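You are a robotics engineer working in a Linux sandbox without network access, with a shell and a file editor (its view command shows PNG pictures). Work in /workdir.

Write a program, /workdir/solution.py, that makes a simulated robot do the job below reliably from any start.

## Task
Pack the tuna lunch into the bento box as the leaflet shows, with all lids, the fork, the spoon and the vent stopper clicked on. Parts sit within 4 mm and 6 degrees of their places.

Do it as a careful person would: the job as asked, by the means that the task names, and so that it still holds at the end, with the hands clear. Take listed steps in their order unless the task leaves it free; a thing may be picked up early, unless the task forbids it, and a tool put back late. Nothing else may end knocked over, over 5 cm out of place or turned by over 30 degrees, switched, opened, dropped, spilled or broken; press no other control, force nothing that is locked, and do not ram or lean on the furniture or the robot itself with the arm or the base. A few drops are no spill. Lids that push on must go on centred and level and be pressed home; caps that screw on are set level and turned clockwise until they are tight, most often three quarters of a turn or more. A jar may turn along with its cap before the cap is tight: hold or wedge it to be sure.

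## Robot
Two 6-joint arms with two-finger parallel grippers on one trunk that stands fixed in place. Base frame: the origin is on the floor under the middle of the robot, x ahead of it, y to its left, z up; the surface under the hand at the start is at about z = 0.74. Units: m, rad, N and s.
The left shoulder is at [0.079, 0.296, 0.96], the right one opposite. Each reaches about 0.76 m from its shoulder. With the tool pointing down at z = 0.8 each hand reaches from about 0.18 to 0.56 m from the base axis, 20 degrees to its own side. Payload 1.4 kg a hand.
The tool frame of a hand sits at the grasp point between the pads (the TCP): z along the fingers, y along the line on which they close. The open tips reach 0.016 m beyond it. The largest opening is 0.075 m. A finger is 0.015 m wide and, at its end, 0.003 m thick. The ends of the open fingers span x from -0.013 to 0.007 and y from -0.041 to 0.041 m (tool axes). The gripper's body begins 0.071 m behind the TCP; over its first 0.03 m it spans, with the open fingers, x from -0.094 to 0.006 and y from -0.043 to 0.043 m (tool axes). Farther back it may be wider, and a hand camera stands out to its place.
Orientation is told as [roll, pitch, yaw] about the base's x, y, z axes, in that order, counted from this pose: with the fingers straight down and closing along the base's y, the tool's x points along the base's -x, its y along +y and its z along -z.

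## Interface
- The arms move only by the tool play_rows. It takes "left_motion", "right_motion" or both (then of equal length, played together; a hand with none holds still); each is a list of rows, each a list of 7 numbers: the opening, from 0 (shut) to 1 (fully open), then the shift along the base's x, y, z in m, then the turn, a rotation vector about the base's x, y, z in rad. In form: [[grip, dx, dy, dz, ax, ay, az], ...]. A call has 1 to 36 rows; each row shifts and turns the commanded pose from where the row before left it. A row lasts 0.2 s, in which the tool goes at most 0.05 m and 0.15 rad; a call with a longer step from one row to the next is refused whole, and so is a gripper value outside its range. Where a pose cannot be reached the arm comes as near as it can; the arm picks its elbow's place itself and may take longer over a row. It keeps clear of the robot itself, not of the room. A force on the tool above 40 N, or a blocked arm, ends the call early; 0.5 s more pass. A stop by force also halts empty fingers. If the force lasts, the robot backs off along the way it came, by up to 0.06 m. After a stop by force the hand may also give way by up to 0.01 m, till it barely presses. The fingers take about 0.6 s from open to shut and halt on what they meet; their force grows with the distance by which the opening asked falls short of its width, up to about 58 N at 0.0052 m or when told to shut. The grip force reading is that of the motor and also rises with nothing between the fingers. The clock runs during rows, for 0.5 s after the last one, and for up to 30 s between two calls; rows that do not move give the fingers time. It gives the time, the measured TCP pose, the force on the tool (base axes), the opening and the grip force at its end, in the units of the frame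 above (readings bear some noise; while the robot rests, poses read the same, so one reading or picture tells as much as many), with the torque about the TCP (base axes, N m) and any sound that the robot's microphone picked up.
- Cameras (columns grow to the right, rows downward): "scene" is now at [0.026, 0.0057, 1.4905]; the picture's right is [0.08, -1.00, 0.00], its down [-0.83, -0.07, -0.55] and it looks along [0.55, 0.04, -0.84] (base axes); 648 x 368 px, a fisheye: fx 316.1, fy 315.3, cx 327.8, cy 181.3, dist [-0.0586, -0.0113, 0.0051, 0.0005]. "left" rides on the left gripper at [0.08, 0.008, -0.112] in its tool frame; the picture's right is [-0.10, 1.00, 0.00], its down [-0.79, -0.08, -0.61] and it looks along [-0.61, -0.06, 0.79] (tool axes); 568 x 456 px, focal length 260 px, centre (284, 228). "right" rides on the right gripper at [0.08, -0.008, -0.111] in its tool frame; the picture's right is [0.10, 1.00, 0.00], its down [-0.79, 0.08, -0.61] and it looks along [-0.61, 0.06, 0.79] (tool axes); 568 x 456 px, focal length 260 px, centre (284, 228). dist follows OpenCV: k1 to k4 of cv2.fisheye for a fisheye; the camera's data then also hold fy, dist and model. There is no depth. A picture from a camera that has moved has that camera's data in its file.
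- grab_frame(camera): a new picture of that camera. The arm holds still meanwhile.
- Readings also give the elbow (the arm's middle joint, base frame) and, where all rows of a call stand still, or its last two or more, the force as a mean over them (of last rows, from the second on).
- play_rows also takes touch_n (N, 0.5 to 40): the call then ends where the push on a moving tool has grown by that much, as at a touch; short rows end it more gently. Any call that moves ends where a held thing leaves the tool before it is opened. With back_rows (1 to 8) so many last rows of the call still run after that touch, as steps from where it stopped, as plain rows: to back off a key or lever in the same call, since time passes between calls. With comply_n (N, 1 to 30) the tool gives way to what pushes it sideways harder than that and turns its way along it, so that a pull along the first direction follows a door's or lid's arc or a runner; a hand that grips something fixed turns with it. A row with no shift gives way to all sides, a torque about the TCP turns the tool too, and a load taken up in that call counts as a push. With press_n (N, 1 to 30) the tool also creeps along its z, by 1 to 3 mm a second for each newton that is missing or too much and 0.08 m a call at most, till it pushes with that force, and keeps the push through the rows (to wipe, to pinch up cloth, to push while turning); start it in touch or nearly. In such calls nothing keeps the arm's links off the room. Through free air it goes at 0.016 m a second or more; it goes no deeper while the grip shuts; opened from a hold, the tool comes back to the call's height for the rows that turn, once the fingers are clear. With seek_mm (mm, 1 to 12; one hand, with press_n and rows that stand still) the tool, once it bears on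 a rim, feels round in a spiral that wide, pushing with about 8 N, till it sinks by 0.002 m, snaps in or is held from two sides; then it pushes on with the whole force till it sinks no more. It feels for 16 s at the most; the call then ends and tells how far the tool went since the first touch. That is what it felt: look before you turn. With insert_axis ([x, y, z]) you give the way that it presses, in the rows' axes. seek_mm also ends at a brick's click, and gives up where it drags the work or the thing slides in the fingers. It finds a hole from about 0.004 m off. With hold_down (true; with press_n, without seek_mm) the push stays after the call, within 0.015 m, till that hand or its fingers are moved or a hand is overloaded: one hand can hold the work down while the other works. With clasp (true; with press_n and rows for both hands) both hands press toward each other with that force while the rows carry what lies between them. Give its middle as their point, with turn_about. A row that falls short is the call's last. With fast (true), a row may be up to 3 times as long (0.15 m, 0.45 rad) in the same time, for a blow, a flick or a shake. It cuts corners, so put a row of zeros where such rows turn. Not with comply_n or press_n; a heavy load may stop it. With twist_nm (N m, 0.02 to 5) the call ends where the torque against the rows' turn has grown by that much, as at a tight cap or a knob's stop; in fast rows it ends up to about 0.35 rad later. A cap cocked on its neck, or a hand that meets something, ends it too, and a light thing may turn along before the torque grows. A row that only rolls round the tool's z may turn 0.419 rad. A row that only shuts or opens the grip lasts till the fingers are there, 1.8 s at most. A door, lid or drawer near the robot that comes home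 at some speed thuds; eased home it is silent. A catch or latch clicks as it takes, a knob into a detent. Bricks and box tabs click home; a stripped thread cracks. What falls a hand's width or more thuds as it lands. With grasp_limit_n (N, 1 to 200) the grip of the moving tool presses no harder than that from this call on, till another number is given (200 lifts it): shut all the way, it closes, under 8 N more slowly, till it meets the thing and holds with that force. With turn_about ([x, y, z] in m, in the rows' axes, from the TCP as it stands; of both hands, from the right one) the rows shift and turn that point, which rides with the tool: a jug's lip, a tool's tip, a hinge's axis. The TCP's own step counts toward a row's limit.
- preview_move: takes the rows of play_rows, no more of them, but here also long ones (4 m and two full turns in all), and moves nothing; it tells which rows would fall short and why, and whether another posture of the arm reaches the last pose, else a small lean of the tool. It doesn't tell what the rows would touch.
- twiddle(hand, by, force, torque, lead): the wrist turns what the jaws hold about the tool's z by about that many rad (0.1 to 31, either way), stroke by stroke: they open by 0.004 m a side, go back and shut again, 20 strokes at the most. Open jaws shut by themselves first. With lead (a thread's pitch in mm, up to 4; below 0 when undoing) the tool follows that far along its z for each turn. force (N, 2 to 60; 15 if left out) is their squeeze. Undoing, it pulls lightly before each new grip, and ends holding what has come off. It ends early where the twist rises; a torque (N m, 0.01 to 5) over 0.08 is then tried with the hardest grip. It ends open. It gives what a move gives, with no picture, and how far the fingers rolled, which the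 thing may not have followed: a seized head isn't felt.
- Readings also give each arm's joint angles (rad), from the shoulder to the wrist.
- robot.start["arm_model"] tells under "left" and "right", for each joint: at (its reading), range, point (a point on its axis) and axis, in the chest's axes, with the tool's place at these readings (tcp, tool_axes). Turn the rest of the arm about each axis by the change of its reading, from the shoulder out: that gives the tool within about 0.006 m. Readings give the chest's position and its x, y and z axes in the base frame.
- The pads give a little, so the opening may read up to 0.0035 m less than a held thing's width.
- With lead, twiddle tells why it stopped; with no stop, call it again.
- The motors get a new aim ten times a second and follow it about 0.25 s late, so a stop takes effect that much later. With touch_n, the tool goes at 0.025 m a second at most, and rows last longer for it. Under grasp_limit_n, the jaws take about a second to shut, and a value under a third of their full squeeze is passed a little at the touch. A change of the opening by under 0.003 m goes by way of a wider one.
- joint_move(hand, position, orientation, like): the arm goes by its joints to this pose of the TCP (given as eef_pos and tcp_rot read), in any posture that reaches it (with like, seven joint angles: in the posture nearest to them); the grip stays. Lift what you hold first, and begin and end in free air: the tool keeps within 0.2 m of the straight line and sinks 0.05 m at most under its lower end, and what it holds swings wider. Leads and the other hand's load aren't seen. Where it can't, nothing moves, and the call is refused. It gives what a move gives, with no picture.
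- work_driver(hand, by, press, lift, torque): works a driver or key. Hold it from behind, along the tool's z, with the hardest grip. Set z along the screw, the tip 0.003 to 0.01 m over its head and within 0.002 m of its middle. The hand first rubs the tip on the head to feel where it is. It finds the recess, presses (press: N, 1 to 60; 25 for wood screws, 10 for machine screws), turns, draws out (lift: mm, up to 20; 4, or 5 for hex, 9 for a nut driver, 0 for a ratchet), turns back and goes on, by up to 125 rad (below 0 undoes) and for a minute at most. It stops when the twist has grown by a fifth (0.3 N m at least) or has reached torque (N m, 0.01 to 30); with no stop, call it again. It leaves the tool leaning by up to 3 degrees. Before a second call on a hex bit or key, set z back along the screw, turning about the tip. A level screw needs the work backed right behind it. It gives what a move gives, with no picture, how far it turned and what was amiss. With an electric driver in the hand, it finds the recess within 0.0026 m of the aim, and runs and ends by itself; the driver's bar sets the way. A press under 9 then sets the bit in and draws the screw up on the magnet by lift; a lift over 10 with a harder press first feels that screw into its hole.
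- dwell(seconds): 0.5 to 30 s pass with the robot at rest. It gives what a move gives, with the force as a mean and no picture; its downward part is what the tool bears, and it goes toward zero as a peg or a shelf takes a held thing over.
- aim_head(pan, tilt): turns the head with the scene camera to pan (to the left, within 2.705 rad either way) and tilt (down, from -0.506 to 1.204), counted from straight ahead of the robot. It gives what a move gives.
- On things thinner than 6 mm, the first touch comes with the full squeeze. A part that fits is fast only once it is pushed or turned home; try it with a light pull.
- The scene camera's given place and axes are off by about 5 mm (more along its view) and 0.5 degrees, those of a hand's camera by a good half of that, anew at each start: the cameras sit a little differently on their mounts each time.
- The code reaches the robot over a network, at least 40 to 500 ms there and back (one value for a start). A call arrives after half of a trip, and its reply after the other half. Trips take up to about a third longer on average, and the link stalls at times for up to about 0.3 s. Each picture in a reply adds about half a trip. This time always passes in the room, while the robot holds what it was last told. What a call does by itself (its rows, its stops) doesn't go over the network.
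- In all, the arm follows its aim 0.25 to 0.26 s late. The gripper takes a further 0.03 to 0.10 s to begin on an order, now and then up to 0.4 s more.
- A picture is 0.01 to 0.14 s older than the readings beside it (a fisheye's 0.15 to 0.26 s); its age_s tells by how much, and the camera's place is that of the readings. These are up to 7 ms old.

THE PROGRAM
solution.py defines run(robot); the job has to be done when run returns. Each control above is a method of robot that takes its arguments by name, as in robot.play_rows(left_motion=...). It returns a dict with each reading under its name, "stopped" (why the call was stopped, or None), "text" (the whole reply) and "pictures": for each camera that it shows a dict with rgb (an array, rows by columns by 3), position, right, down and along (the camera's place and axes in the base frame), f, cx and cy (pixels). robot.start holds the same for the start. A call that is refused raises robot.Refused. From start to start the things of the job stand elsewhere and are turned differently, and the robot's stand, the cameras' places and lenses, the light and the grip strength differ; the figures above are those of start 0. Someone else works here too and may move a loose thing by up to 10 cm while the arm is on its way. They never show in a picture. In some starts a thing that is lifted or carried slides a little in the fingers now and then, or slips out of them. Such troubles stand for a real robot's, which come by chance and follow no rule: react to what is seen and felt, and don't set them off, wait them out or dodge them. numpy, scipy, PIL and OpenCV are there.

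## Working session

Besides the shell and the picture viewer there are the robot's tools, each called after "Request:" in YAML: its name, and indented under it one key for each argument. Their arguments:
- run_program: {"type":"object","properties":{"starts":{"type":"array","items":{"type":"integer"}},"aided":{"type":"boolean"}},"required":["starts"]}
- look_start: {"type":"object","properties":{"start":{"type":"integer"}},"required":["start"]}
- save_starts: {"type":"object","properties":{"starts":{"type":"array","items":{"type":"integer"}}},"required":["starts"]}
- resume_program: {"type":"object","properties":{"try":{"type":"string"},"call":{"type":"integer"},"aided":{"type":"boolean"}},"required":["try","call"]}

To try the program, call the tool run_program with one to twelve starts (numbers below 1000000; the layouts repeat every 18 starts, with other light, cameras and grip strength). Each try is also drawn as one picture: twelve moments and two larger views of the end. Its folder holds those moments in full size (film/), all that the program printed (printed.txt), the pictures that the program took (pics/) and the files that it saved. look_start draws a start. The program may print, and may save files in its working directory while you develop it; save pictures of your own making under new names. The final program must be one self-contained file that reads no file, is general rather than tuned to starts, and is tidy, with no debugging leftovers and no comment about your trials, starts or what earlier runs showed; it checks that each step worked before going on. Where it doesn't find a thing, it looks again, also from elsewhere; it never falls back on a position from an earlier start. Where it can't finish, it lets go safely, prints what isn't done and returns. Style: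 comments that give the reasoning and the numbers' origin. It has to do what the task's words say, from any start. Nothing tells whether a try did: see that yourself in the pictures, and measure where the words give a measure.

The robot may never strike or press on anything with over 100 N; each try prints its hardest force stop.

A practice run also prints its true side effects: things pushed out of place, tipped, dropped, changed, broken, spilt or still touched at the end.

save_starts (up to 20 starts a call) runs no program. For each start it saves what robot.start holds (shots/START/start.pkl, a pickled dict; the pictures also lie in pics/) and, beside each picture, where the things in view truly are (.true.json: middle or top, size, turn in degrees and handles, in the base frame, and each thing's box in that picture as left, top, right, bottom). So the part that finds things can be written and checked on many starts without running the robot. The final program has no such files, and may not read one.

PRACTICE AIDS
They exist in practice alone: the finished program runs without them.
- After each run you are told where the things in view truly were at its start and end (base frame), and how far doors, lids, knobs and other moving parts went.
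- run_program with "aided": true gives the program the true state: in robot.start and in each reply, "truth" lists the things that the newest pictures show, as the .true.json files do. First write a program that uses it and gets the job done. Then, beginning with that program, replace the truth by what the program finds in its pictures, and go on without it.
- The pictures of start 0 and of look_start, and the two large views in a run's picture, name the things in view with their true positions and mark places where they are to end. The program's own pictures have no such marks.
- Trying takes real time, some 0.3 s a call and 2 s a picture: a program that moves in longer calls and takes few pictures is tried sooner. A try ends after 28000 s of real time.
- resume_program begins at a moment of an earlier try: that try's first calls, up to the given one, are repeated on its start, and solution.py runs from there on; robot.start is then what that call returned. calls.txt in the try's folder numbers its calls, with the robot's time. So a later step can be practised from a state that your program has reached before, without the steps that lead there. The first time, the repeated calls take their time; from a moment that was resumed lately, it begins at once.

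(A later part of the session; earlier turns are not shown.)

```bash
cd /workdir && cat src/d1_vision.py src/d2_search.py
```

```text
# ---------------------------------------------------------------- seeing: fitting a shape's edges to a picture

# Hue (degrees), its half range, and the saturation from which a pixel begins and fully counts.
# Wood has a hue near 32 and a saturation up to 0.5, so the warm colours need more than that.
HUES = {TEAL: (185, 24, 0.12, 0.24), BLUE: (215, 16, 0.25, 0.45), PURPLE: (303, 34, 0.15, 0.3),
        RED: (0, 12, 0.3, 0.5), ORANGE: (28, 11, 0.55, 0.75), YELLOW: (46, 10, 0.5, 0.7),
        GREEN: (104, 24, 0.2, 0.4), LIME: (85, 22, 0.3, 0.5), RUST: (15, 12, 0.5, 0.72), WOOD: (32, 14, 0.2, 0.3)}


def ramp(value, low, high):
    return np.clip((value - low) / (high - low), 0, 1)


def colour_cast(picture):
    """A camera's tint, from what is grey: walls and robot, or the gripper's body in a hand camera."""
    rows = cv2.blur(picture["rgb"].astype(np.float32), (5, 5))[0 if picture.get("model") == "fisheye" else 310:]
    pixels = rows[(rows.min(2) > 15) & (rows.max(2) < 235)]
    tints, cast_ = pixels / pixels.mean(1, keepdims=True), np.ones(3, np.float32)
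    for width in (0.15, 0.08):
        near = np.abs(tints - cast_).max(1) < width
        cast_ = np.median(tints[near], axis=0) if near.sum() > 500 else cast_
    return cast_


class View:
    """One picture, with its lens and how well each pixel matches each colour."""

    def __init__(self, picture, tint=np.float32(1)):
        self.lens = {k: v for k, v in picture.items() if k != "rgb"}
        u, _, v = np.linalg.svd(np.array([picture[k] for k in ("right", "down", "along")], float).T)
        self.given = pose(u @ v, picture["position"])
        self.image = cv2.GaussianBlur(picture["rgb"].astype(np.float32) / tint, (0, 0), 0.6)
        self.fisheye = picture.get("model") == "fisheye"
        self.width = self.image.shape[1]
        # The gripper's body fills a hand camera's picture from row 300 down.
        self.height = self.image.shape[0] if self.fisheye else 300
        self.hsv = cv2.cvtColor(self.image / 255, cv2.COLOR_RGB2HSV)
        self.maps = {}

    def project(self, points):
        lens = self.lens
        xy = points[..., :2] / np.maximum(points[..., 2:], 1e-3)
        if self.fisheye:
            r = np.maximum(norm(xy), 1e-9)
            angle = np.arctan(r)
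            xy = xy * (angle * np.polyval([*lens["dist"][::-1], 1], angle ** 2) / r)[..., None]
        # The given centre counts from a pixel's corner, OpenCV from its middle.
        return xy * [lens["f"], lens.get("fy", lens["f"])] + [lens["cx"] - 0.5, lens["cy"] - 0.5]

    def rays(self, pixels):
        lens = self.lens
        xy = (np.asarray(pixels, float) + 0.5 - [lens["cx"], lens["cy"]]) / [lens["f"], lens.get("fy", lens["f"])]
        if self.fisheye:
            xy = cv2.fisheye.undistortPoints(xy[:, None], np.eye(3), np.array(lens["dist"], float))[:, 0]
        return unit(np.c_[xy, np.ones(len(xy))])

    def holds(self, pixels, margin=3):
        u, v = pixels[..., 0], pixels[..., 1]
        return (u > margin) & (u < self.width - 1 - margin) & (v > margin) & (v < self.height - 1 - margin)

    def likeness(self, colour):
        if colour not in self.maps:
            hue, saturation, value = cv2.split(self.hsv)
            if colour == WHITE:
                # In shade a white face takes on the colours around it, but less of the wood's own hue.
                match = ramp(saturation - 0.12 * ramp(hue, 38, 50), 0.36, 0.18) * ramp(value, 0.12, 0.3)
            elif colour == DARK:
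                match = ramp(saturation, 0.4, 0.2) * ramp(value, 0.55, 0.35)
            elif colour == BAMBOO:
                # The boards are 4 degrees of hue yellower than the table, also in shade.
                wood = self.likeness(WOOD)
                hue = cv2.medianBlur(hue, 5) - np.clip(np.percentile(np.r_[hue[wood > 0.9], 30], 20), 28, 30.5)
                match = wood * ramp(hue, 1.2, 3.2) * ramp(hue, 12, 8)
            else:
                middle, half, low, high = HUES[colour]
                match = ramp(np.abs((hue - middle + 180) % 360 - 180), half * 1.2, half * 0.7) * ramp(saturation, low, high)
            self.maps[colour] = match.astype(np.float32)
        return self.maps[colour]


def sample(image, pixels):
    pixels = pixels.astype(np.float32)
    return cv2.remap(image, pixels[..., 0], pixels[..., 1], cv2.INTER_LINEAR, borderMode=cv2.BORDER_REPLICATE)


def edge_points(shape, T, k=slice(None)):
    """A shape's edge points in the camera's frame, moved to where a rounded edge appears to lie."""
    edges = shape.edges[k]
    points, along, normal1, normal2 = (edges[:, i:i + 3] @ T[:3, :3].T for i in (0, 3, 6, 9))
    points += T[:3, 3]
    kind, to_eye = edges[:, 12], unit(-points)
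    facing1, facing2 = (normal1 * to_eye).sum(1), (normal2 * to_eye).sum(1)
    outline = ((facing1 > 0) != (facing2 > 0)) & (kind != HOLLOW)
    outward = unit(np.cross(along, to_eye))
    outward *= np.sign((outward * (normal1 + normal2)).sum(1))[:, None]
    corner = unit(normal1 + normal2)
    rounded = points + (edges[:, 13] * (kind == RIM))[:, None] * (
        np.where(outline[:, None], outward, corner) - normal1 - normal2)
    shown = (outline | ((facing1 > 0) & (facing2 > 0) & (kind != FLANK))) & (points[:, 2] > 0.03)
    shown &= np.abs((along * to_eye).sum(1)) < 0.97
    # The light comes from above, so at a top edge the top face is the brighter side.
    lit = ((kind == RIM) & (edges[:, 11] > 0.9) & (facing2 > 0.3)) * np.sign((normal1 * outward).sum(1))
    grazing = np.where(outline, np.maximum(facing1, facing2), np.minimum(facing1, facing2)) < 0.25
    grazing |= kind == BRIM
    return dict(point=rounded, start=points + 0.3 * MM * corner, along=along, outward=outward, outline=outline,
                shown=shown, lit=lit, grazing=grazing, weight=edges[:, 14], colour=shape.colours[k])


def visible_edges(view, shape, T, others):
    """The edge points that nothing hides, with their pixels and the colour expected beyond them."""
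    e = edge_points(shape, T)
    e["index"], e["pixel"] = np.arange(len(shape.edges)), view.project(e["point"])
    k = np.flatnonzero(e["shown"] & view.holds(e["pixel"]))
    things = [(shape, T), *others]
    k = k[np.isinf(cast(things, e["start"][k], unit(-e["start"][k]), norm(e["start"][k]))[0])]
    e = {name: values[k] for name, values in e.items()}
    beyond = cast(things, np.zeros((len(k), 3)), unit(e["point"] + 1.5 * MM * e["outward"]), np.full(len(k), 2.0))[1]
    e["contrast"] = e["outline"] & (beyond != e["colour"])
    e["tangent"] = unit(view.project(e["point"] + 1e-4 * e["along"]) - e["pixel"])
    normal = e["tangent"][:, ::-1] * [1, -1]
    e["normal"] = normal * np.sign(((view.project(e["point"] + 1e-4 * e["outward"]) - e["pixel"]) * normal).sum(1))[:, None]
    return {name: values[e["contrast"]] for name, values in e.items()} if shape.only_outline else e


def edge_candidates(view, e, reach):
    """For each edge point the four likeliest steps in the picture across it: offset (px) and quality."""
    offsets = np.arange(-reach - 3, reach + 4.0)
    pixels = e["pixel"][:, None] + e["normal"][:, None] * offsets[None, :, None]
    lines = [sample(view.image, pixels + e["tangent"][:, None] * side) for side in (-1.2, 0, 1.2)]
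    mean = sum(lines) / 3
    slope = np.pad((mean[:, 2:] - mean[:, :-2]) / 2, ((0, 0), (1, 1), (0, 0)))
    across = np.sqrt((slope ** 2).sum(2))
    lengthwise = (((lines[2] - lines[0])[:, 3:-3] / 2.4) ** 2).sum(2)
    here, before, after = across[:, 3:-3], across[:, 2:-4], across[:, 4:-2]
    position = offsets[3:-3] + np.clip(0.5 * (before - after) / np.minimum(before - 2 * here + after, -1e-6), -0.5, 0.5)
    relative = here / (np.sqrt((mean[:, 3:-3] ** 2).sum(2)) + 30)
    strongest = cv2.dilate(across, np.ones((1, 7), np.uint8))[:, 3:-3]
    # A good step is a peak, stands out of the grain, runs along the edge and is no halo of a stronger one.
    quality = ((here > before) & (here >= after)) * relative ** 2 / (relative ** 2 + 0.025 ** 2)
    quality *= here ** 2 / (here ** 2 + 4 * lengthwise + 1e-6) * np.clip(1.6 * here / (strongest + 1e-6), 0, 1) ** 2
    shading = np.where(slope[:, 3:-3].sum(2) * e["lit"][:, None] > 0, 0.06, 0.6)
    for colour in np.unique(e["colour"]):
        k = e["colour"] == colour
        match = sample(view.likeness(colour), pixels[k])
        inside, outside = np.maximum(match[:, 1:-5], match[:, :-6]), np.minimum(match[:, 5:-1], match[:, 6:])
        grazing = e["grazing"][k, None]  # a face seen that flat mirrors the table instead of showing its colour
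        least = np.where(grazing, 0.25, 0.05)
        quality[k] *= np.where(e["contrast"][k, None], least + (1 - least) * np.clip(inside - outside, 0, 1),
                               shading[k] * np.where(grazing, np.maximum(inside, outside), np.minimum(inside, outside)))
    quality *= view.holds(pixels[:, 3:-3], 2)
    best = np.argsort(-quality, 1)[:, :4]
    return np.take_along_axis(position, best, 1), np.take_along_axis(quality, best, 1)


def edge_jacobian(view, e, centre):
    """How far (px) each edge point moves across its edge for a shift, and a turn about `centre`."""
    rate = np.stack([((view.project(e["point"] + 1e-5 * axis) - e["pixel"]) * e["normal"]).sum(1) / 1e-5
                     for axis in np.eye(3)], 1)
    return np.c_[rate, np.cross(e["point"] - centre, rate)]


def consensus(J, position, quality, weight, prior, covariance, tries):
    """The motion that brings most edge points onto candidates, sought from several random beginnings."""
    rng = np.random.default_rng(0)
    root = np.linalg.cholesky(covariance)
    A, position, quality, weight = (np.float32(a) for a in (J @ root, position - (J @ prior)[:, None], quality, weight))
    n = A.shape[1]
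    outer = (A[:, :, None] * A[:, None]).reshape(len(A), -1)
    gain = 0.25  # neighbouring points share their errors, so four count as one

    def step(Z, width):
        miss = position - (Z @ A.T)[..., None]
        share = quality / (1 + (miss / width) ** 2) ** 2
        total = share.sum(2)
        w, residual = weight * total / (total + 0.15), (share * miss).sum(2) / (total + 1e-9)
        H = (w @ outer).reshape(-1, n, n) * (gain / width ** 2) + np.eye(n)
        change = np.linalg.solve(H, ((w * residual) @ A * (gain / width ** 2) - Z)[..., None])[..., 0]
        merit = gain * (weight * np.log1p(total / 0.15)).sum(1) - 0.5 * (Z * Z).sum(1)
        return np.float32(Z + change), merit, w, residual

    Z = np.float32(rng.normal(size=(tries, n)) * 0.8)
    Z[0] = 0
    for width in np.geomspace(max(0.8 * np.sqrt(np.median((A * A).sum(1))), 1.5), 1.2, 8 if tries > 1 else 3):
        Z = step(Z, width)[0]
    for _ in range(2 if tries > 1 else 0):
        # Thin walls give look-alike edges close together: try again along the weakly fixed directions.
        Z = Z[np.argsort(-step(Z, 1.2)[1])[:max(1, tries // 4)]]
        w = step(Z[:1], 1.2)[2][0]
        spread = np.linalg.cholesky(np.linalg.inv((w @ outer).reshape(n, n) / (9 * w.sum() + 1e-6) + np.eye(n)))
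        Z = np.float32(np.vstack([Z, Z[:1] + rng.normal(size=(tries - len(Z), n)) @ spread.T * 0.7]))
        for width in (3, 2, 1.5, 1.2, 1.2):
            Z[1:] = step(Z[1:], width)[0]
    Z = Z[[np.argmax(step(Z, 1.0)[1])]]
    for _ in range(3):
        Z, _, w, residual = step(Z, 0.9)
    return prior + root @ Z[0], w[0], residual[0]


class Fit:
    """A shape's pose in a camera's frame, fitted to the picture from a guess.

    `covariance` is that of the guess, for a shift and a turn about the shape's middle.
    """

    def __init__(self, view, shape, guess, covariance, others=(), tries=12):
        self.T, self.score, self.length, self.outline_score = guess, 0.0, 0.0, 0.0
        centre, x, reach = apply(guess, shape.middle), np.zeros(6), None
        while reach != 3:
            e = visible_edges(view, shape, self.T, others)
            if len(e["pixel"]) < 8:
                self.score = 0.0
                return
            J = edge_jacobian(view, e, centre + x[:3])
            if reach is None:
                spread = np.sqrt(np.percentile(((J @ covariance) * J).sum(1), 80))
                reach, prior, trust = int(np.clip(2.5 * spread, 5, 45)), x, covariance
            else:
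                reach = max(3, round(reach / 2.7))
                near = J.T @ J / len(J) / (reach / 2.5) ** 2
                trust = np.linalg.inv(np.linalg.inv(covariance) + near)
                prior = trust @ near @ x
            position, quality = edge_candidates(view, e, reach)
            x, w, self.residual = consensus(J, position + (J @ x)[:, None], quality, e["weight"], prior, trust,
                                            tries if reach > 4 else 1)
            self.T = twist(x, centre) @ guess
        self.edges, self.w, self.information = e, w, (J.T * w) @ J
        self.length = e["weight"].sum() * 3 * MM
        self.score = w.sum() / e["weight"].sum()
        self.outline_score = w[e["contrast"]].sum() / (e["weight"][e["contrast"]].sum() + 1)
        self.surprise = np.sqrt(x @ np.linalg.solve(covariance, x))



# ---------------------------------------------------------------- seeing: searching a picture for a silhouette

def on_plane(view, camera, pixels, height):
    """Where the rays through these pixels meet a level plane."""
    rays = view.rays(pixels) @ camera[:3, :3].T
    return camera[:3, 3] + rays * ((height - camera[2, 3]) / np.minimum(rays[:, 2], -1e-3))[:, None]


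def stencils(view, shape, T, scale):
    """For each colour of a shape its silhouette and a ring around that, with the window's corner."""
    corner = np.floor(view.project(apply(T, shape.corners)).min(0) * scale) - 4
    size = np.ceil(view.project(apply(T, shape.corners)).max(0) * scale) + 5 - corner

    def painted(*bodies):
        canvas = np.zeros(np.int32(size[::-1]), np.uint8)
        for points in bodies:
            hull = cv2.convexHull(np.float32(view.project(apply(T, points)) * scale - corner))
            cv2.fillConvexPoly(canvas, np.int32(hull * 16), 255, cv2.LINE_AA, 4)
        return np.float32(canvas) / 255

    result = {}
    for colour in {s.colour for s in shape.solids} - {DARK}:
        solids = [s for s in shape.solids if s.colour == colour]
        inside = painted(*[s.corners for s in solids if s.radius > 0.2 * solids[0].radius]) ** 2
        ring = cv2.dilate(inside, cv2.getStructuringElement(cv2.MORPH_ELLIPSE, (7, 7))) - np.sqrt(inside)
        if solids[0].filling is not None and T[:3, 2] @ T[:3, 3] < 0:
            inside *= 1 - 0.9 * painted(solids[0].filling) ** 4
        result[colour] = inside / inside.sum(), np.maximum(ring, 0) / np.maximum(ring, 0).sum()
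    return result, corner


class Search:
    """Looks for things by their colour and silhouette in one picture."""

    PAD = 200

    def __init__(self, view, camera):
        self.view, self.camera, self.maps = view, camera, {}
        self.scale = 1.0 if view.fisheye else 0.5

    def _map(self, colour):
        if colour not in self.maps:
            match = self.view.likeness(colour)[:self.view.height]
            if self.scale != 1:
                match = cv2.GaussianBlur(match, (0, 0), 0.8)[::2, ::2]
            self.maps[colour] = np.pad(match, self.PAD)
        return self.maps[colour]

    def erase(self, shape, T):
        """Take a thing that is accounted for out of the picture, so that nothing else is matched to it."""
        for colour in {s.colour for s in shape.solids} | {WHITE, RUST}:  # blurred borders look white or rusty
            for solid in shape.solids:
                points = apply(inv(self.camera) @ T, solid.corners)
                if (points[:, 2] > 0.03).all() and (solid.colour == colour or shape is not SHAPES["box"]):
                    hull = cv2.convexHull(np.int32(np.round(self.view.project(points) * self.scale + self.PAD)))
                    cv2.fillConvexPoly(self._map(colour), hull, 0)
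                    cv2.polylines(self._map(colour), [hull], True, 0, 3)

    def match(self, shape, T, reach):
        """Slide a silhouette by up to `reach` pixels; gives the best score and the pose that goes with it."""
        seen = inv(self.camera) @ T
        pixels = self.view.project(apply(seen, shape.corners)) * self.scale
        limit = np.array([self.view.width, self.view.height]) * self.scale
        if (pixels < reach + 6 - self.PAD).any() or (pixels > limit + self.PAD - reach - 6).any():
            return 0.0, T
        masks, corner = stencils(self.view, shape, seen, self.scale)
        u, v = np.int32(corner) + self.PAD - reach
        total = 0
        for colour, (inside, ring) in masks.items():
            window = np.s_[v:v + len(ring) + 2 * reach, u:u + ring.shape[1] + 2 * reach]
            total += cv2.matchTemplate(self._map(colour)[window], inside - ring, cv2.TM_CCORR) / len(masks)
        _, score, _, at = cv2.minMaxLoc(total)
        middle = apply(T, shape.middle)
        pixel = self.view.project(apply(seen, shape.middle)) + (np.array(at) - reach) / self.scale
        return score, shifted(T, on_plane(self.view, self.camera, [pixel], middle[2])[0] - middle)

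    def find(self, name, ways, avoid=(), height=TABLE + 0.005):
        """The best (score, pose) for a part that lies in one of these ways, within the arms' reach."""
        shape, step = SHAPES[name], 40
        grid = np.stack(np.meshgrid(np.arange(step / 2, self.view.width * self.scale, step),
                                    np.arange(step / 2, self.view.height * self.scale, step)), -1).reshape(-1, 2)
        colour = min(s.colour for s in shape.solids)  # the most telling of its colours
        present = cv2.dilate(cv2.blur(self._map(colour), (3, 3)), np.ones((step + 6, step + 6), np.uint8))
        grid = grid[present[np.int32(grid[:, 1]) + self.PAD, np.int32(grid[:, 0]) + self.PAD] > 0.3]
        found = []
        for place in on_plane(self.view, self.camera, grid / self.scale, height) if len(grid) else []:
            for way in ways if within_reach(place, 0.07) else []:
                turns = 1 if abs(way[2, 2]) < 0.5 else 2 if name in ("box", "lid", "long divider") else turns_of(name)
                found += [self.match(shape, flat(*place, yaw * np.pi / 12) @ way, step // 2 + 1)
                          for yaw in range(24 // turns)]
        best = []
        for score, T in sorted(found, key=lambda t: -t[0]):
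            if score > 0.1 and len(best) < 4 and self._plausible(name, T, avoid):
                for width in np.array([6, 2]) * DEG:
                    score, T = max((self.match(shape, twist(np.r_[0, 0, 0, 0, 0, a], apply(T, shape.middle)) @ T, 4)
                                    for a in (0, -width, width)), key=lambda t: t[0])
                best.append((score, T))
        return max(best, key=lambda t: t[0], default=(0.0, None))

    def _plausible(self, name, T, avoid):
        """Within reach, not rejected before, and not a drawing: the leaflet has neither wood nor box near it."""
        pixel = self.view.project(apply(inv(self.camera), T[:3, 3])) * self.scale
        (u, v), half = np.int32(pixel) + self.PAD, int(8 + 500 * SHAPES[name].radius)
        wood = self._map(WOOD)[max(v - half, 0):v + half, max(u - half, 0):u + half].mean()
        return (within_reach(T[:3, 3]) and (wood > 0.15 or T[0, 3] < 0.55)
                and all(norm(T[:2, 3] - place[:2]) > 0.025 for place in avoid))


def within_reach(point, margin=0.0):
    return point[0] > 0.15 - margin and norm([point[0] - 0.079, abs(point[1]) - 0.296]) < 0.74 + margin


class Ground:
    """A map of the table top: where a board (10 mm thick) lies on it, and where it was seen to be bare."""

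    CELL, CORNER, SIZE = 0.003, np.array([0.1, -0.8]), (250, 560)

    def __init__(self):
        self.board, self.bare = np.zeros(self.SIZE, bool), np.zeros(self.SIZE, bool)
        cells = np.moveaxis(np.indices(self.SIZE), 0, -1)
        self.points = np.dstack([cells * self.CELL + self.CORNER, np.full(self.SIZE, TABLE + 0.007)])

    def update(self, view, camera):
        seen = apply(inv(camera), self.points)
        pixels = view.project(seen)
        wood = cv2.erode(view.likeness(WOOD), np.ones((3, 3), np.uint8))
        shown = view.holds(pixels) & (seen[..., 2] > 0.03) & (sample(wood, pixels) > 0.7)
        shown &= norm(seen) < (2.0 if view.fisheye else 0.28)
        self.board[shown] = sample(view.likeness(BAMBOO), pixels)[shown] > 0.5
        # The rack's stands are of the board's own wood; they show only by their sharp shading.
        light = np.log(cv2.GaussianBlur(view.hsv[..., 2], (0, 0), 0.8) + 0.02)
        rough = cv2.morphologyEx(light, cv2.MORPH_GRADIENT, np.ones((3, 3), np.uint8))
        self.bare[shown] = sample(rough, pixels)[shown] < 0.2

    def at(self, layer, points):
        cells = np.clip(np.round((points[..., :2] - self.CORNER) / self.CELL).astype(int), 0, np.array(self.SIZE) - 1)
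        return layer[cells[..., 0], cells[..., 1]]

    def height(self, points):
        return TABLE + 0.01 * self.at(self.board, points)

    def free_spots(self, things):
        """For each cell, the radius of the bare and level patch around it."""
        bare = np.uint8(self.bare)
        for shape, T in things:
            cells = (apply(T, shape.corners)[:, 1::-1] - self.CORNER[::-1]) / self.CELL
            cv2.fillConvexPoly(bare, cv2.convexHull(np.int32(np.round(cells))), 0)
        board = cv2.medianBlur(np.uint8(self.board), 7)
        bare[cv2.morphologyEx(board, cv2.MORPH_GRADIENT, np.ones((3, 3), np.uint8)) > 0] = 0
        return cv2.distanceTransform(bare, cv2.DIST_L2, 5) * self.CELL
```

```bash
cd /workdir && cat src/e_belief.py src/f_grasp.py
```

```text
# ---------------------------------------------------------------- one Kalman filter for arms, cameras and parts

HANDS = ("left", "right")


def spread(shift, angle):
    return np.diag(np.r_[np.broadcast_to(shift, 3), np.broadcast_to(angle, 3)] ** 2)


class Belief:
    """Where everything truly is, and how sure that is.

    The readings are off by up to 6 degrees and 15 mm, almost wholly through errors that stay the
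    same within a start: joint offsets, the arm's foot, the camera's mount, sag, and play in two
    joints. These are estimated along with the parts, so every picture of a part also calibrates
    the arm that took it. A part's pose is kept relative to what carries it.
    """

    def __init__(self, start):
        self.x, self.P = np.zeros(0), np.zeros((0, 0))
        self.slots, self.parent, self.nominal, self.shape = {}, {}, {}, {}
        self.kinematics = {hand: Kinematics(start, hand) for hand in HANDS}
        self.q, self.way, self.mount, self.q_seen = {}, {}, {}, {}
        self.head = np.eye(4)
        for hand in HANDS:
            reading = tool_reading(start, hand)
            self.q[hand] = self.q_seen[hand] = self.kinematics[hand].angles(reading)[0]
            self.way[hand] = np.zeros(6)
            self.mount[hand] = inv(reading) @ View(start["pictures"][hand]).given
            self._add((hand, "joints"), np.diag(np.array([0.5, 1, 1, 3, 2, 3]) * DEG) ** 2)
            self._add((hand, "foot"), spread(3 * MM, 0.5 * DEG))
            self._add((hand, "mount"), spread(2.5 * MM, 0.25 * DEG))
            self._add((hand, "sag"), np.diag([0.02, 0.02, 0.05]) ** 2)
            self._add((hand, "rest"), self.REST)
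        self._add("scene", spread([0.005, 0.005, 0.008], 0.5 * DEG))

    REST = spread(0.6 * MM, 0.15 * DEG)  # what the error model leaves over; it changes with posture
    PLAY = np.array([0.11, 0.01, 0, 0.01, 0.035, 0.01]) * DEG  # how far each link trails its motor
    SAG = np.array([-0.025, -0.01, -0.05])  # rad per m of lever, at shoulder, elbow and wrist

    def _add(self, key, covariance):
        if key not in self.slots:
            self.slots[key] = slice(len(self.x), len(self.x) + len(covariance))
            self.x, self.P = np.pad(self.x, (0, len(covariance))), np.pad(self.P, (0, len(covariance)))
        k = self.slots[key]
        self.x[k], self.P[k], self.P[:, k] = 0, 0, 0
        self.P[k, k] = covariance

    def _get(self, key):
        return self.x[self.slots[key]]

    def note_reading(self, hand, reading):
        q = self.kinematics[hand].angles(reading)[0]
        change = q - self.q[hand]
        change[np.abs(change) < 0.08 * DEG] = 0
        self.way[hand] = np.clip(self.way[hand] + change / (0.12 * DEG), -1, 1)
        self.q[hand] = q

    def note_posture(self, hand):
        """Let the unmodelled error drift by how far the arm has gone since its last picture."""
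        kept = np.exp(-norm((self.q[hand] - self.q_seen[hand]) * [1, 1, 1, 0.7, 0.7, 0.5]) / 0.8 - 0.03)
        k = self.slots[hand, "rest"]
        self.x[k] *= kept
        self.P[k] *= kept
        self.P[:, k] *= kept
        self.P[k, k] += (1 - kept ** 2) * self.REST
        self.q_seen[hand] = self.q[hand]

    def tool(self, hand, q=None):
        """The true tool pose at the present (or other) joint readings."""
        arm = self.kinematics[hand]
        q = self.q[hand] if q is None else q
        T, axes, points = arm.chain(q)
        levers = np.cross(axes[1:4], apply(T, [-0.03, 0, -0.13]) - points[1:4])[:, 2]
        true = q + self._get((hand, "joints")) - self.PLAY * self.way[hand]
        true[1:4] += levers * (self.SAG + self._get((hand, "sag")))
        return moved(twist(self._get((hand, "foot")), arm.foot) @ arm.chain(true)[0], self._get((hand, "rest")))

    def reading_for(self, hand, T):
        """The pose that the readings have to show for the tool to be truly at T."""
        reading = T
        for _ in range(4):
            reading = moved(reading, difference(T, self.tool(hand, self.kinematics[hand].angles(reading)[0])))
        return reading

    def reach(self, hand, tools):
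        """Joint readings for many true tool poses, and their room to the limits; good to about a degree."""
        arm = self.kinematics[hand]
        return arm.angles(inv(twist(self._get((hand, "foot")), arm.foot)) @ tools, self._get((hand, "joints")))

    def pose(self, name):
        """Pose of a part, of a hand, or of a camera such as ("left", "camera")."""
        if name is None:
            return np.eye(4)
        if name in HANDS:
            return self.tool(name)
        if name == ("scene", "camera"):
            return self.head @ twist(self._get("scene"))
        if isinstance(name, tuple):
            return self.tool(name[0]) @ self.mount[name[0]] @ twist(self._get((name[0], "mount")))
        return self.pose(self.parent[name]) @ self.nominal[name] @ twist(self._get(name), self.shape[name].middle)

    def _keys(self, name):
        if name is None:
            return []
        if name in HANDS:
            return [(name, part) for part in ("joints", "foot", "sag", "rest")]
        if isinstance(name, tuple):
            return ["scene"] if name[0] == "scene" else self._keys(name[0]) + [(name[0], "mount")]
        return self._keys(self.parent[name]) + [name]

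    def relative(self, frame, name):
        """Pose of a part in a frame, and its Jacobian (shift of the part's middle, turn) by the state."""
        middle = flat(*self.shape[name].middle) if name in self.shape else np.eye(4)
        T = inv(self.pose(frame)) @ self.pose(name)
        J = np.zeros((6, len(self.x)))
        for key in set(self._keys(frame)) ^ set(self._keys(name)):  # what both share cancels out
            for i in range(self.slots[key].start, self.slots[key].stop):
                self.x[i] += 1e-6
                other = inv(self.pose(frame)) @ self.pose(name)
                self.x[i] -= 1e-6
                change = (other[:3, :3] - T[:3, :3]) @ T[:3, :3].T
                J[:, i] = np.r_[((other - T) @ middle)[:3, 3], change[2, 1], change[0, 2], change[1, 0]] / 1e-6
        return T, J

    def covariance(self, frame, name):
        T, J = self.relative(frame, name)
        return T, J @ self.P @ J.T + spread(1e-5, 1e-4)

    def observe(self, frame, name, measured, information):
        """Take in a measured pose of a part in a frame. Large corrections are linearised twice."""
        middle = flat(*self.shape[name].middle) if name in self.shape else np.eye(4)
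        before = self.x.copy()
        for _ in range(3):
            T, J = self.relative(frame, name)
            miss = difference(measured @ middle, T @ middle) + J @ (self.x - before)
            gain = self.P @ J.T @ np.linalg.solve(np.eye(6) + information @ J @ self.P @ J.T, information)
            step, self.x = before + gain @ miss - self.x, before + gain @ miss
            if np.abs(step).max() < 0.02:
                break
        self.P -= gain @ J @ self.P
        self.P = (self.P + self.P.T) / 2

    def put(self, name, shape, T, covariance, parent=None):
        """Start a part afresh at T in its parent's frame. The covariance is in the part's own axes."""
        self.shape[name], self.parent[name], self.nominal[name] = shape, parent, T
        self._add(name, covariance)

    def attach(self, name, parent):
        """From now on the part goes with another parent; what is known about it stays."""
        T, J = self.relative(parent, name)
        A = np.eye(len(self.x))
        A[self.slots[name]] = np.kron(np.eye(2), T[:3, :3].T) @ J
        self.P = A @ self.P @ A.T
        self.x[self.slots[name]] = 0
        self.parent[name], self.nominal[name] = parent, T

    def forget(self, name):
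        self.parent.pop(name, None)

    def loosen(self, name, covariance):
        self.P[self.slots[name], self.slots[name]] += covariance



# ---------------------------------------------------------------- the gripper's bulk, and the ways to hold each part

WIDEST = 75 * MM
# A finger, in mm of the tool frame: z, how far it flares toward -x there, and its thickness.
FINGER = ((16, -6, 3.1), (0, -18, 5.6), (-20, -36, 10.9), (-35, -62, 17), (-42, -94, 20), (-60, -94, 20))
# Body, motor, camera bracket and camera as ranges of x, y and z.
BULK = (((-94, 6), (-43, 43), (-101, -57)), ((-74, -14), (-30, 30), (-200, -101)),
        ((-14, 70), (-16, 16), (-135, -105)), ((64, 92), (-21, 21), (-130, -96)))


class Gripper:
    """Convex pieces that enclose the gripper at an opening given in mm."""

    def __init__(self, gap):
        pieces = [[(x, side * (gap / 2 + y), z) for z, flare, thick in pair for x in (5.3, flare) for y in (0, thick)]
                  for side in (-1, 1) for pair in itertools.pairwise(FINGER)]
        pieces = np.array(pieces + [list(itertools.product(*ranges)) for ranges in BULK]) * MM
        self.planes = np.float32([np.unique(np.round(ConvexHull(p).equations, 6), axis=0)[:6] for p in pieces])
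        self.corners = np.unique(pieces.reshape(-1, 3), axis=0)
        self.hull = self.corners[ConvexHull(self.corners).vertices]
        shares = np.linspace(0, 1, 5)[:, None]
        self.points = np.unique(np.vstack([p[i] + shares * (p[i ^ bit] - p[i]) for p in pieces
                                           for i in range(8) for bit in (1, 2, 4)]).round(5), axis=0)

    def distance(self, points):
        """About how far points, given in the tool frame, lie from the gripper."""
        planes = self.planes.reshape(-1, 4)
        outside = np.float32(points) @ planes[:, :3].T + planes[:, 3]
        return outside.reshape(*outside.shape[:-1], len(self.planes), 6).max(-1).min(-1)

    def clearance(self, tool, things):
        """The least distance to any of these (shape, pose), counted up to 20 mm."""
        least, middle = 0.02, apply(tool, [0, 0, -0.07])
        for shape, T in things:
            if norm(apply(T, shape.middle) - middle) < shape.radius + 0.16:
                points = apply(inv(tool) @ T, shape.edges[:, :3])
                points = points[(points[:, 2] < 0.03) & (np.abs(points[:, 1]) < 0.075) & (np.abs(points[:, 0]) < 0.11)]
                least = min(least, self.distance(points).min(initial=1))
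                points = apply(inv(T) @ tool, self.points)
                points = points[((points > shape.low - 0.01) & (points < shape.high + 0.01)).all(1)]
                least = min(least, shape.distance(points).min() if len(points) else 1)
        return least


@functools.lru_cache(maxsize=64)
def _gripper(gap):
    return Gripper(gap)


def gripper(gap):
    return _gripper(round(min(gap, WIDEST) / MM))


def robot_clearance(points):
    """Distance from the robot's platform (its front at x = 0.167, its top at z = 0.89) and the arms' feet."""
    x, y, z = np.moveaxis(points, -1, 0)
    platform = np.maximum(np.maximum(x - 0.167, z - 0.893), np.abs(y) - 0.41)
    return np.minimum(platform, np.maximum(np.hypot(x - 0.079, np.abs(y) - 0.296) - 0.05, z - 1.0))


# For each part: its width between the fingers; places along it to take it by; heights of the
# fingertips above its bottom, the firmest first (all in mm); and the squeeze in N.
Hold = collections.namedtuple("Hold", "width places tips force")
HOLDS = {"long divider": Hold(3, (0, -35, 55, -70, 85, -105, 110), (28, 37), 50),
         "short divider": Hold(3, (0, -20, 20, -36, 36), (28, 38), 50),
         "ice pack": Hold(54, (0, -12, 12), (4, 7.5), 30),
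         "tub": Hold(54, (0, -12, 12), (12, 19), 25),
         "tub lid": Hold(58.8, (0, -12, 12), (2, 3.5), 40),
         **{pot: Hold(39.4, (0,), (19, 25), 25) for pot in POTS},
         **{pot + " lid": Hold(45.5, (0,), (2, 3.5), 40) for pot in POTS},
         "crackers": Hold(50, (0,), (22, 30), 20),
         "lid": Hold(13.6, (0, -15, 15), (15, 22), 50),
         "spoon": Hold(12, (-21, -12, -30), (0, 1.5), 45),
         "fork": Hold(12, (-21, -12, -30), (0, 1.5), 45),
         "stopper": Hold(15.6, (0,), (7, 9), 35)}
PAD = np.array([0, 0, 12 * MM])  # the middle of the fingertips' pads


def grasps(name):
    """Tool poses in the part's frame, closing along its y, and what speaks against each of them.

    Of grasps that the part's symmetry turns into each other only one is listed.
    """
    hold, poses, costs = HOLDS[name], [], []
    fingers = gripper(hold.width * MM + 2 * MM)
    tips = fingers.corners[fingers.corners[:, 2] >= 0]
    leans = range(-30, 91, 15) if name in DIVIDERS else range(-30, 71, 10)
    for yaw in (0, np.pi) if turns_of(name) == 1 or name in DIVIDERS else (0,):
        for place, (k, tip), lean in itertools.product(hold.places, enumerate(hold.tips), leans):
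            T = hand_pose((place * MM, 0, 0), yaw, lean * DEG) @ flat(*-PAD)
            T = shifted(T, UP * (tip * MM - apply(T, tips)[:, 2].min()))
            if fingers.clearance(T, [(SHAPES[name], np.eye(4))]) > 0.2 * MM:
                poses.append(T)
                costs.append(0.3 * k + abs(place - hold.places[0]) / (150 if name in DIVIDERS else 50)
                             + 0.6 * (lean * DEG) ** 2 + 0.1 * abs(lean * DEG))
    if len(stances(name)) > 1:
        # To be stood up again, a thing that has fallen over is taken across its axis from any side.
        for lean, back in itertools.product([*range(-180, -30, 10), *range(80, 180, 10)], (0, 2.5 * MM)):
            poses.append(hand_pose((0, 0, (hold.tips[0] + 3.5) * MM), 0, lean * DEG) @ flat(*-PAD - UP * back))
            costs.append(0.8 + 100 * back)
    return np.array(poses), np.array(costs)


@functools.lru_cache(maxsize=2)
def shared_holds(name):
    """For each two grasps of a divider, 0 if both hands fit on it at once and infinity if not."""
    poses, hand = grasps(name)[0], gripper(20 * MM)
    points = hand.points[hand.points[:, 1] >= 0]  # both hands are symmetric about the plate
    gaps = np.array([hand.distance(points @ (inv(T) @ poses)[:, :3, :3].transpose(0, 2, 1)
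                                   + (inv(T) @ poses)[:, None, :3, 3]).min(1) for T in poses])
    gaps = np.minimum(gaps, gaps.T)
    return np.float32(np.where(gaps > 0.015, np.clip(1 - gaps / 0.05, 0, 1), np.inf))
```

```bash
cd /workdir && cat src/g_plan.py src/h_arm.py
```

```text
# ---------------------------------------------------------------- planning the way of one part to its seat

FROM, SEAT, PUT_DOWN, HAND_OVER = range(4)
Leg = collections.namedtuple("Leg", "hand grasp kind pose opening short")


class Route:
    """Finds the best grasps to take a part to its seat.

    One hand often can't do it alone, as the wrist's roll and the reach are limited. The part is
    then put down on a bare spot and taken anew; dividers, which can't stand, change hands in the
    air. Reach is worked out for all stops at once, collisions only for ways that look best.
    """

    STOPOVER = 1.6  # the cost of one more grasp; a lean of 45 degrees costs about 0.45

    def __init__(self, belief, ground, name, shunned=()):
        self.belief, self.ground, self.name, self.shunned = belief, ground, name, shunned
        self.shape, self.width, self.seat = SHAPES[name], HOLDS[name].width * MM, SEATS[name]
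        self.things = [(SHAPES[n], belief.pose(n)) for n in belief.parent if n != name]
        self.now = belief.pose(name)
        self.holder = belief.parent[name] if belief.parent[name] in HANDS else None
        self.grasps, self.doubts = grasps(name)
        if self.holder:
            self.grasps = np.r_[self.grasps, [inv(self.now) @ belief.pose(self.holder)]]
            self.doubts = np.r_[self.doubts, 0]
        self.spins = [flat(yaw=2 * np.pi * k / self.seat.turns) for k in range(self.seat.turns)]

    def find(self):
        """The legs of the best way: from the pick (unless it is held) to the seat. None if there is none."""
        goal = self.belief.pose(self.seat.base) @ self.seat.pose
        stops = [(FROM, [(self.now @ spin, 0.0) for spin in self.spins]), (SEAT, [(goal @ s, 0.0) for s in self.spins])]
        cost, legs = self._best(stops)
        if cost > self.STOPOVER + 0.6:
            stops += self._stopovers()
            cost, legs = self._best(stops)
        if legs is None and not self.holder:
            stops[0] = (FROM, self._askew())
            cost, legs = self._best(stops)
        self.cost = cost
        return legs

    def _askew(self):
        """At the edge of the reach the fingers may come in turned; the part falls into line as they shut."""
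        about = apply(self.now, self.shape.middle)
        axis = self.now[:3, 0 if self.name in DIVIDERS else 2]
        return [(twist(np.r_[0, 0, 0, axis * angle * DEG], about) @ self.now @ spin, abs(angle) / 10)
                for angle in range(-30, 31, 5) for spin in self.spins]

    def _stopovers(self):
        yaws, name = np.arange(24) * np.pi / 12, self.name
        if name in DIVIDERS:
            return [(HAND_OVER, [(flat(x, y, TABLE + 0.16, yaw), 0.0)])
                    for x in (0.3, 0.38, 0.46) for y in (-0.08, 0.0, 0.08) for yaw in yaws]
        if name == "lid":  # it is too large for the table, but lies well across the box's rim
            box = self.belief.pose("box")
            return [(PUT_DOWN, [(box @ flat(0, 0, SHAPES["box"].high[2], yaw), 0.2 * abs(np.cos(yaw)))])
                    for yaw in yaws if abs(np.sin(yaw)) > 0.4]
        ways = [[(stance(name), 0.0)]]
        if tilt_of(self.now) > 50 * DEG and len(stances(name)) > 1:
            # Let go with a small lean, it falls upright. Only the stopper may be laid on its side.
            lean = (12 if name == "stopper" else 25) * DEG
            ways[0] += [(stance(name, s * lean * k / 2), 0.3 * k) for s in (-1, 1) for k in (1, 2)]
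            if name == "stopper":
                ways += [[(stance(name, np.pi / 2 + a * DEG), abs(a) / 20) for a in (-10, 0, 10)]] * 24
        free, stops = self.ground.free_spots(self.things), []
        outline = self.shape.solids[0].edges[::3, :3] if len(self.shape.solids) == 1 else self.shape.corners
        for spot in self._spots(free):
            for k, way in enumerate(ways):
                for yaw in yaws[:24 // self.seat.turns] if k == 0 else yaws[k - 1:k]:
                    T = flat(*spot, yaw)
                    room = self.ground.at(free, apply(T, np.vstack([outline, outline / 2]))).min()
                    if room > 0.005:
                        spins = self.spins if k == 0 else self.spins[:1]
                        stops.append((PUT_DOWN, [(T @ spin @ lie, cost + 0.5 * np.exp(-room / 0.012))
                                                 for spin in spins for lie, cost in way]))
        return stops

    def _spots(self, free):
        """The roomiest point of each 45 mm square, nearest first to where the part has to pass."""
        spots, size = [], 15
        for i, j in itertools.product(range(30, 150, size), range(130, 470, size)):
            cell = np.unravel_index(np.argmax(np.minimum(free[i:i + size, j:j + size], 0.08)), (size, size))
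            if free[i + cell[0], j + cell[1]] > self.width / 2 + 0.005:
                spot = self.ground.points[i + cell[0], j + cell[1]]
                spots.append(np.r_[spot[:2], self.ground.height(spot)])
        side = 0.0 if self.name not in ("spoon", "fork", "stopper") else 0.2
        return sorted(spots, key=lambda p: norm((p[:2] - [0.3, side]) * [0.7, 1]))[:8 if self.name == "stopper" else 30]

    def _reach_costs(self, hand, poses, kinds):
        """Costs (grasps x poses) from the joints' room and the tilt, infinite where it plainly can't be done."""
        tools = poses[None] @ self.grasps[:, None]
        costs = np.full(tools.shape[:2], np.inf, np.float32)
        k = np.nonzero(tools[..., 2, 2] < 0.1)
        for lift in (0.0, 1.0):
            raised = tools[k]
            raised[:, 2, 3] += lift * np.array([0.03, self.seat.entry + 0.015, 0.02, 0.0])[kinds[k[1]]]
            room = self.belief.reach(hand, raised)[1]
            costs[k] = np.where(room > 0.03, np.maximum(0.7 * np.exp(-room / 0.1), costs[k] if lift else 0), np.inf)
            k = tuple(index[room > 0.03] for index in k)
        tools = tools[k]
        hull = gripper(self.width + 0.008).hull @ tools[:, :3, :3].transpose(0, 2, 1) + tools[:, None, :3, 3]
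        near = robot_clearance(hull).min(1)
        costs[k] += np.where((hull[..., 2].min(1) > TABLE - 0.003) & (near > 0.004),
                             np.clip(1 - near / 0.03, 0, 1) + 0.3 * np.abs(tools[:, 2, 1]), np.inf)
        for other, tool, cost in self.shunned:  # tries that went wrong
            if other == hand:
                costs[k] += cost * (np.abs(tools - tool)[:, :3, :3].max((1, 2)) < 0.45) * (
                    norm((tools - tool)[:, :3, 3]) < 0.03)
        return costs

    def _collision_cost(self, hand, grasp, T, kind):
        """What the surroundings add to a stop's cost; how wide the fingers may open; how far above it to let go."""
        tool = T @ self.grasps[grasp]
        if kind == HAND_OVER:
            return 0.0, self.width + 0.017, 0
        reading = self.belief.reading_for(hand, tool)
        hull = gripper(self.width + 0.008).points
        if self.belief.kinematics[hand].angles(reading)[1] < 0.02 or robot_clearance(apply(reading, hull)).min() < 0.002:
            return np.inf, 0, 0
        itself = [(self.shape, self.now if kind == FROM else T)]
        # Where the hand has no room, a part may be let go when it is half way down its guides.
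        lifts = np.array([0, 0.25, 0.5]) * self.seat.entry if kind == SEAT and self.seat.entry > 0.02 else (0,)
        best = np.inf, 0, 0
        for lift, margin in itertools.product(lifts, (2.5 * MM, 1.5 * MM) if kind == SEAT else (9 * MM, 6 * MM, 4 * MM)):
            opening, raised = min(self.width + 2 * margin, WIDEST), shifted(tool, UP * lift)
            hand_shape = gripper(opening)
            corners = apply(raised, hand_shape.corners)
            above = corners[:, 2] - self.ground.height(corners)
            tips = hand_shape.corners[:, 2] > 0.01
            if kind != SEAT:
                # Where the part itself lies, the map may not know the height.
                above = np.minimum(above, corners[:, 2] - apply(T, self.shape.corners)[:, 2].min() + 0.002 + tips * 0.002)
            gap = min(hand_shape.clearance(raised, self.things), (above + tips * 0.006).min(), above.min() * 8 + 0.004)
            own = hand_shape.clearance(tool, itself) if kind == FROM else margin
            if gap > 0.5 * MM and own > 1.5 * MM:
                cost = np.clip(1 - gap / 0.008, 0, 1) ** 2 + 40 * lift + np.clip(
                    1 - min(own, margin) / (2.5 * MM if kind == SEAT else 8 * MM), 0, 1)
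                best = min(best, (cost, opening, lift))
                if gap > 0.005:
                    break
        return best

    def _best(self, stops):
        kinds = np.array([kind for kind, _ in stops])
        first = np.cumsum([0] + [len(variants) for _, variants in stops])
        poses = np.array([T for _, variants in stops for T, _ in variants])
        extra = np.float32([cost for _, variants in stops for _, cost in variants])
        costs = np.array([self._reach_costs(hand, poses, np.repeat(kinds, np.diff(first))) for hand in HANDS])
        costs += extra + np.float32(self.doubts)[:, None] / 2
        if self.holder:
            costs[:, :, :first[1]] = np.inf
            costs[1 - HANDS.index(self.holder), -1] = np.inf
        best = np.minimum.reduceat(costs, first[:-1], axis=2)
        pairs, openings = self._pairs() if HAND_OVER in kinds else None, {}
        for _ in range(600):
            cost, path = self._cheapest(best, kinds, pairs)
            if path is None:
                break
            path = [(h, g, n, first[n] + np.argmin(costs[h, g, first[n]:first[n + 1]])) for h, g, n in path]
            if all(step in openings for step in path):
                return cost, [Leg(HANDS[h], self.grasps[g], kinds[n], poses[m], *openings[h, g, n, m])
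                              for h, g, n, m in path]
            for h, g, n, m in set(path) - set(openings):
                more, *openings[h, g, n, m] = self._collision_cost(HANDS[h], g, poses[m], kinds[n])
                costs[h, g, m] += more
                best[h, g, n] = costs[h, g, first[n]:first[n + 1]].min()
        return np.inf, None

    def _pairs(self):
        pairs = shared_holds(self.name)
        if not self.holder:
            return pairs
        like = np.argmin(norm((self.grasps[:-1] - self.grasps[-1])[:, :3].reshape(-1, 12) * ([1, 1, 1, 15] * 3)))
        pairs = np.pad(pairs, (0, 1), constant_values=np.inf)
        pairs[-1, :-1] = pairs[like, :-1]
        return pairs

    def _cheapest(self, best, kinds, pairs):
        """Shortest path over (hand, grasp, stop). values[k]: the cost to finish with k more grasps."""
        values, onward = [best[:, :, SEAT]], []
        for _ in range(3 if len(kinds) > 2 else 0):
            taken = best[:, :-1 if self.holder else None, 2:] + values[-1][:, :-1 if self.holder else None, None]
            if pairs is None:
                rest = np.broadcast_to(taken.min((0, 1)), best[:, :, 2:].shape)
            else:
                rest = np.array([(pairs[:, live, None] + taken[1 - h, live]).min(1, initial=np.inf) for h in (0, 1)
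                                 for live in [np.flatnonzero(np.isfinite(taken[1 - h]).any(1))]])
            onward.append((taken, best[:, :, 2:] + rest + self.STOPOVER))
            values.append(onward[-1][1].min(2))
        begin = best[:, :, FROM].copy()
        if self.holder:
            begin[HANDS.index(self.holder), -1] = 0
        totals = np.array(values) + begin
        if np.isinf(totals.min()):
            return np.inf, None
        level, h, g = np.unravel_index(np.argmin(totals), totals.shape)
        path = [] if self.holder else [(h, g, FROM)]
        for taken, given in onward[:level][::-1]:
            n = np.argmin(given[h, g])
            path.append((h, g, n + 2))
            if pairs is None:
                h, g = np.unravel_index(np.argmin(taken[:, :, n]), taken.shape[:2])
            else:
                h, g = 1 - h, np.argmin(pairs[g, :taken.shape[1]] + taken[1 - h, :, n])
            path.append((h, g, n + 2))
        return totals.min(), path + [(h, g, SEAT)]


# ---------------------------------------------------------------- moving one arm

class Trouble(Exception):
    """A step didn't go as planned; the part in hand is secured and tried again."""


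class Arm:
    """Leads one hand along true poses, making up for the soft joints' sag and friction."""

    FRICTION = np.array([0.1, 0.2, 0.15, 0.17, 0.2, 0.14]) * DEG  # about 0.6 of the lag seen on reversing
    STIFFNESS = np.array([75, 75, 75, 10, 10, 10])  # N m per rad, from pressing on the table
    # Out of the scene camera's sight of the table; the right hand keeps away from the wall.
    PARKED = {"left": hand_pose((0.12, 0.58, 0.98), 1.35), "right": hand_pose((0.21, -0.41, 1.0), -0.75)}

    def __init__(self, robot, belief, hand):
        self.robot, self.belief, self.hand = robot, belief, hand
        self.kinematics = belief.kinematics[hand]
        self.command = tool_reading(robot.start, hand)
        self.bias, self.way = np.zeros(6), np.zeros(6)
        self.gap = self.opening = min(robot.start[hand + "_finger_gap"], WIDEST)
        self.held, self.held_gap, self.parked, self.clicks = None, 0.0, False, 0

    def tool(self):
        return self.belief.tool(self.hand)

    def _play(self, commands, rest=2, **options):
        """Send commanded poses as rows, with some still rows at the end. Gives the reason of a stop."""
        self.parked, commands = False, [*commands, *commands[-1:] * rest]
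        while commands:
            rows = []
            while commands and len(rows) < 36:
                step = difference(commands[0], self.command)
                count = int(max(norm(step[:3]) / 0.045, norm(step[3:]) / 0.14)) + 1
                rows.append([self.opening / WIDEST, *map(float, step / count)])
                self.command = commands.pop(0) if count == 1 else moved(self.command, step / count)
            reply = self.robot.play_rows(**{self.hand + "_motion": rows}, **options)
            for hand in HANDS:
                self.belief.note_reading(hand, tool_reading(reply, hand))
            self.gap, self.force = reply[self.hand + "_finger_gap"], np.array(reply[self.hand + "_contact_force"])
            self.clicks += len(re.findall(r"heard:.*(snap|click)", reply["text"]))
            trace_reply(self, reply)
            if reply["stopped"] or "out of reach" in reply["text"]:
                # The robot has put its command where the arm got to.
                self.command = self.kinematics.chain(self.belief.q[self.hand] + self.bias)[0]
            if reply["stopped"]:
                return reply["stopped"]
        return None

    def yielding(self, q, push):
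        """How far the joints give under a downward push (N) of the fingertips."""
        reached, axes, points = self.kinematics.chain(q)
        return -push * np.cross(axes, apply(reached, PAD) - points)[:, 2] / self.STIFFNESS

    def follow(self, tools, free=True, push=0.0, rest=2):
        """Go through true tool poses. In free air the error left at the end is learned as bias.

        A command straight below the hand would also shove sideways, as the joints yield unequally.
        So a push is made by leading each joint on by just as much as it yields.
        """
        arm, commands, q = self.kinematics, [], self.belief.q[self.hand]
        for T in tools:
            before, q = q, np.clip(arm.angles(self.belief.reading_for(self.hand, T))[0], arm.low + 0.01, arm.high - 0.01)
            self.way = np.clip(self.way + (q - before) / (0.15 * DEG), -1, 1)
            command = q + self.bias + self.FRICTION * self.way + self.yielding(q, push)
            commands.append(arm.chain(np.clip(command, arm.low + 0.005, arm.high - 0.005))[0])
        stopped = self._play(commands, rest)
        trace_move(self, q, free, push)
        if free and not stopped:
            self.bias = np.clip(self.bias + 0.8 * (q - self.belief.q[self.hand]), -0.1, 0.1)
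        if self.held and self.gap < self.held_gap - min(0.004, 0.6 * self.held_gap):
            raise Trouble("it slipped out of the fingers")
        return stopped

    def line(self, T, step=0.015, start=None):
        start = self.tool() if start is None else start
        way = difference(T, start)
        count = int(max(norm(way[:3]) / step, norm(way[3:]) / (5 * step))) + 1
        return [moved(start, way * (k + 1) / count) for k in range(count)]

    def glide(self, T, step=0.015, **options):
        return self.follow(self.line(T, step), **options)

    def error(self, T):
        """How far the hand is from a pose; a degree counts as half a millimetre."""
        return norm(difference(T, self.tool()) * [1, 1, 0.4, 0.03, 0.03, 0.03])

    def settle(self, T, within=1.2 * MM, tries=3):
        for _ in range(tries):
            if self.error(T) > within:
                self.glide(T, rest=1)

    def creep(self, T, distances, way=UP):
        """Near T in short steps. Going one way only, the joints keep the same friction, so it is learned."""
        for distance in distances:
            self.glide(shifted(T, way * distance), 0.004, rest=1)

    def feel(self, T, way=UP):
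        """Go on to T where something may be in the way; gives how far the hand stays short of it."""
        self.glide(T, 0.004, free=False, rest=1)
        return (self.tool() - T)[:3, 3] @ way

    def set_fingers(self, opening, force=None):
        self.opening = min(opening, WIDEST)
        self._play([self.command], 1, **({"grasp_limit_n": force} if force else {}))

    def bulk(self):
        """Points that enclose the hand and what it holds, in the tool frame."""
        points = gripper(self.gap).hull
        if self.held:
            points = np.vstack([points, apply(self.belief.nominal[self.held], SHAPES[self.held].corners)])
        return points

    def _within_reach(self, T):
        """Draw a pose toward the shoulder until the arm gets there."""
        inward = unit(np.r_[self.kinematics.foot[:2] - T[:2, 3], 0])
        trials = np.array([shifted(T, inward * k * 0.004) for k in range(25)])
        return trials[np.argmax(self.belief.reach(self.hand, trials)[1] > 0.02)]

    def travel(self, T, floor, opening=None):
        """Rise till all that moves is above `floor`, swing round the shoulder, and come down to T."""
        arm, points = self.kinematics, self.bulk()
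        self.opening = self.opening if opening is None else min(opening, WIDEST)

        def raised(P):
            P = shifted(P, UP * max(0, floor - apply(P, points)[:, 2].min()))
            for _ in range(12):
                P = shifted(P, [0.005, 0, 0.005]) if robot_clearance(apply(P, points)).min() < 0.008 else P
            return P

        start = self.tool()
        A, B = raised(start), raised(T)
        (qa, qb), wrists = self.belief.reach(self.hand, np.array([A, B]))[0], [apply(P, -arm.tcp) - arm.foot for P in (A, B)]
        # The turn about the vertical goes the way that keeps the roll joint within its range.
        change = B[:3, :3] @ A[:3, :3].T
        about = np.arctan2(change[1, 0] - change[0, 1], change[0, 0] + change[1, 1])
        about += 2 * np.pi * np.round(((qb - qa) @ [1, 0, 0, 0, 0, -1] - about) / (2 * np.pi))
        tip = turn_vector(turn([0, 0, -about]) @ change)
        count = int(max(norm((B - A)[:3, 3]) / 0.03, abs(about) / 0.12, norm(tip) / 0.1, abs(qb[0] - qa[0]) / 0.08)) + 1
        path = self.line(A, 0.02) if norm((A - start)[:3, 3]) > 2 * MM else []
        for s in (np.arange(count) + 1) / count:
            R = turn([0, 0, s * about]) @ turn(s * tip) @ A[:3, :3]
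            azimuth, out = qa[0] + s * (qb[0] - qa[0]), (1 - s) * norm(wrists[0][:2]) + s * norm(wrists[1][:2])
            p = arm.foot + out * np.array([np.cos(azimuth), np.sin(azimuth), 0]) + R @ arm.tcp
            path.append(raised(pose(R, (p[0], p[1], (1 - s) * A[2, 3] + s * B[2, 3]))))
        path += self.line(T, 0.015, B)
        stopped = self.follow([self._within_reach(P) for P in path[:-1]] + [T], rest=3)
        if stopped:
            raise Trouble("the arm stopped on its way: " + stopped)
```

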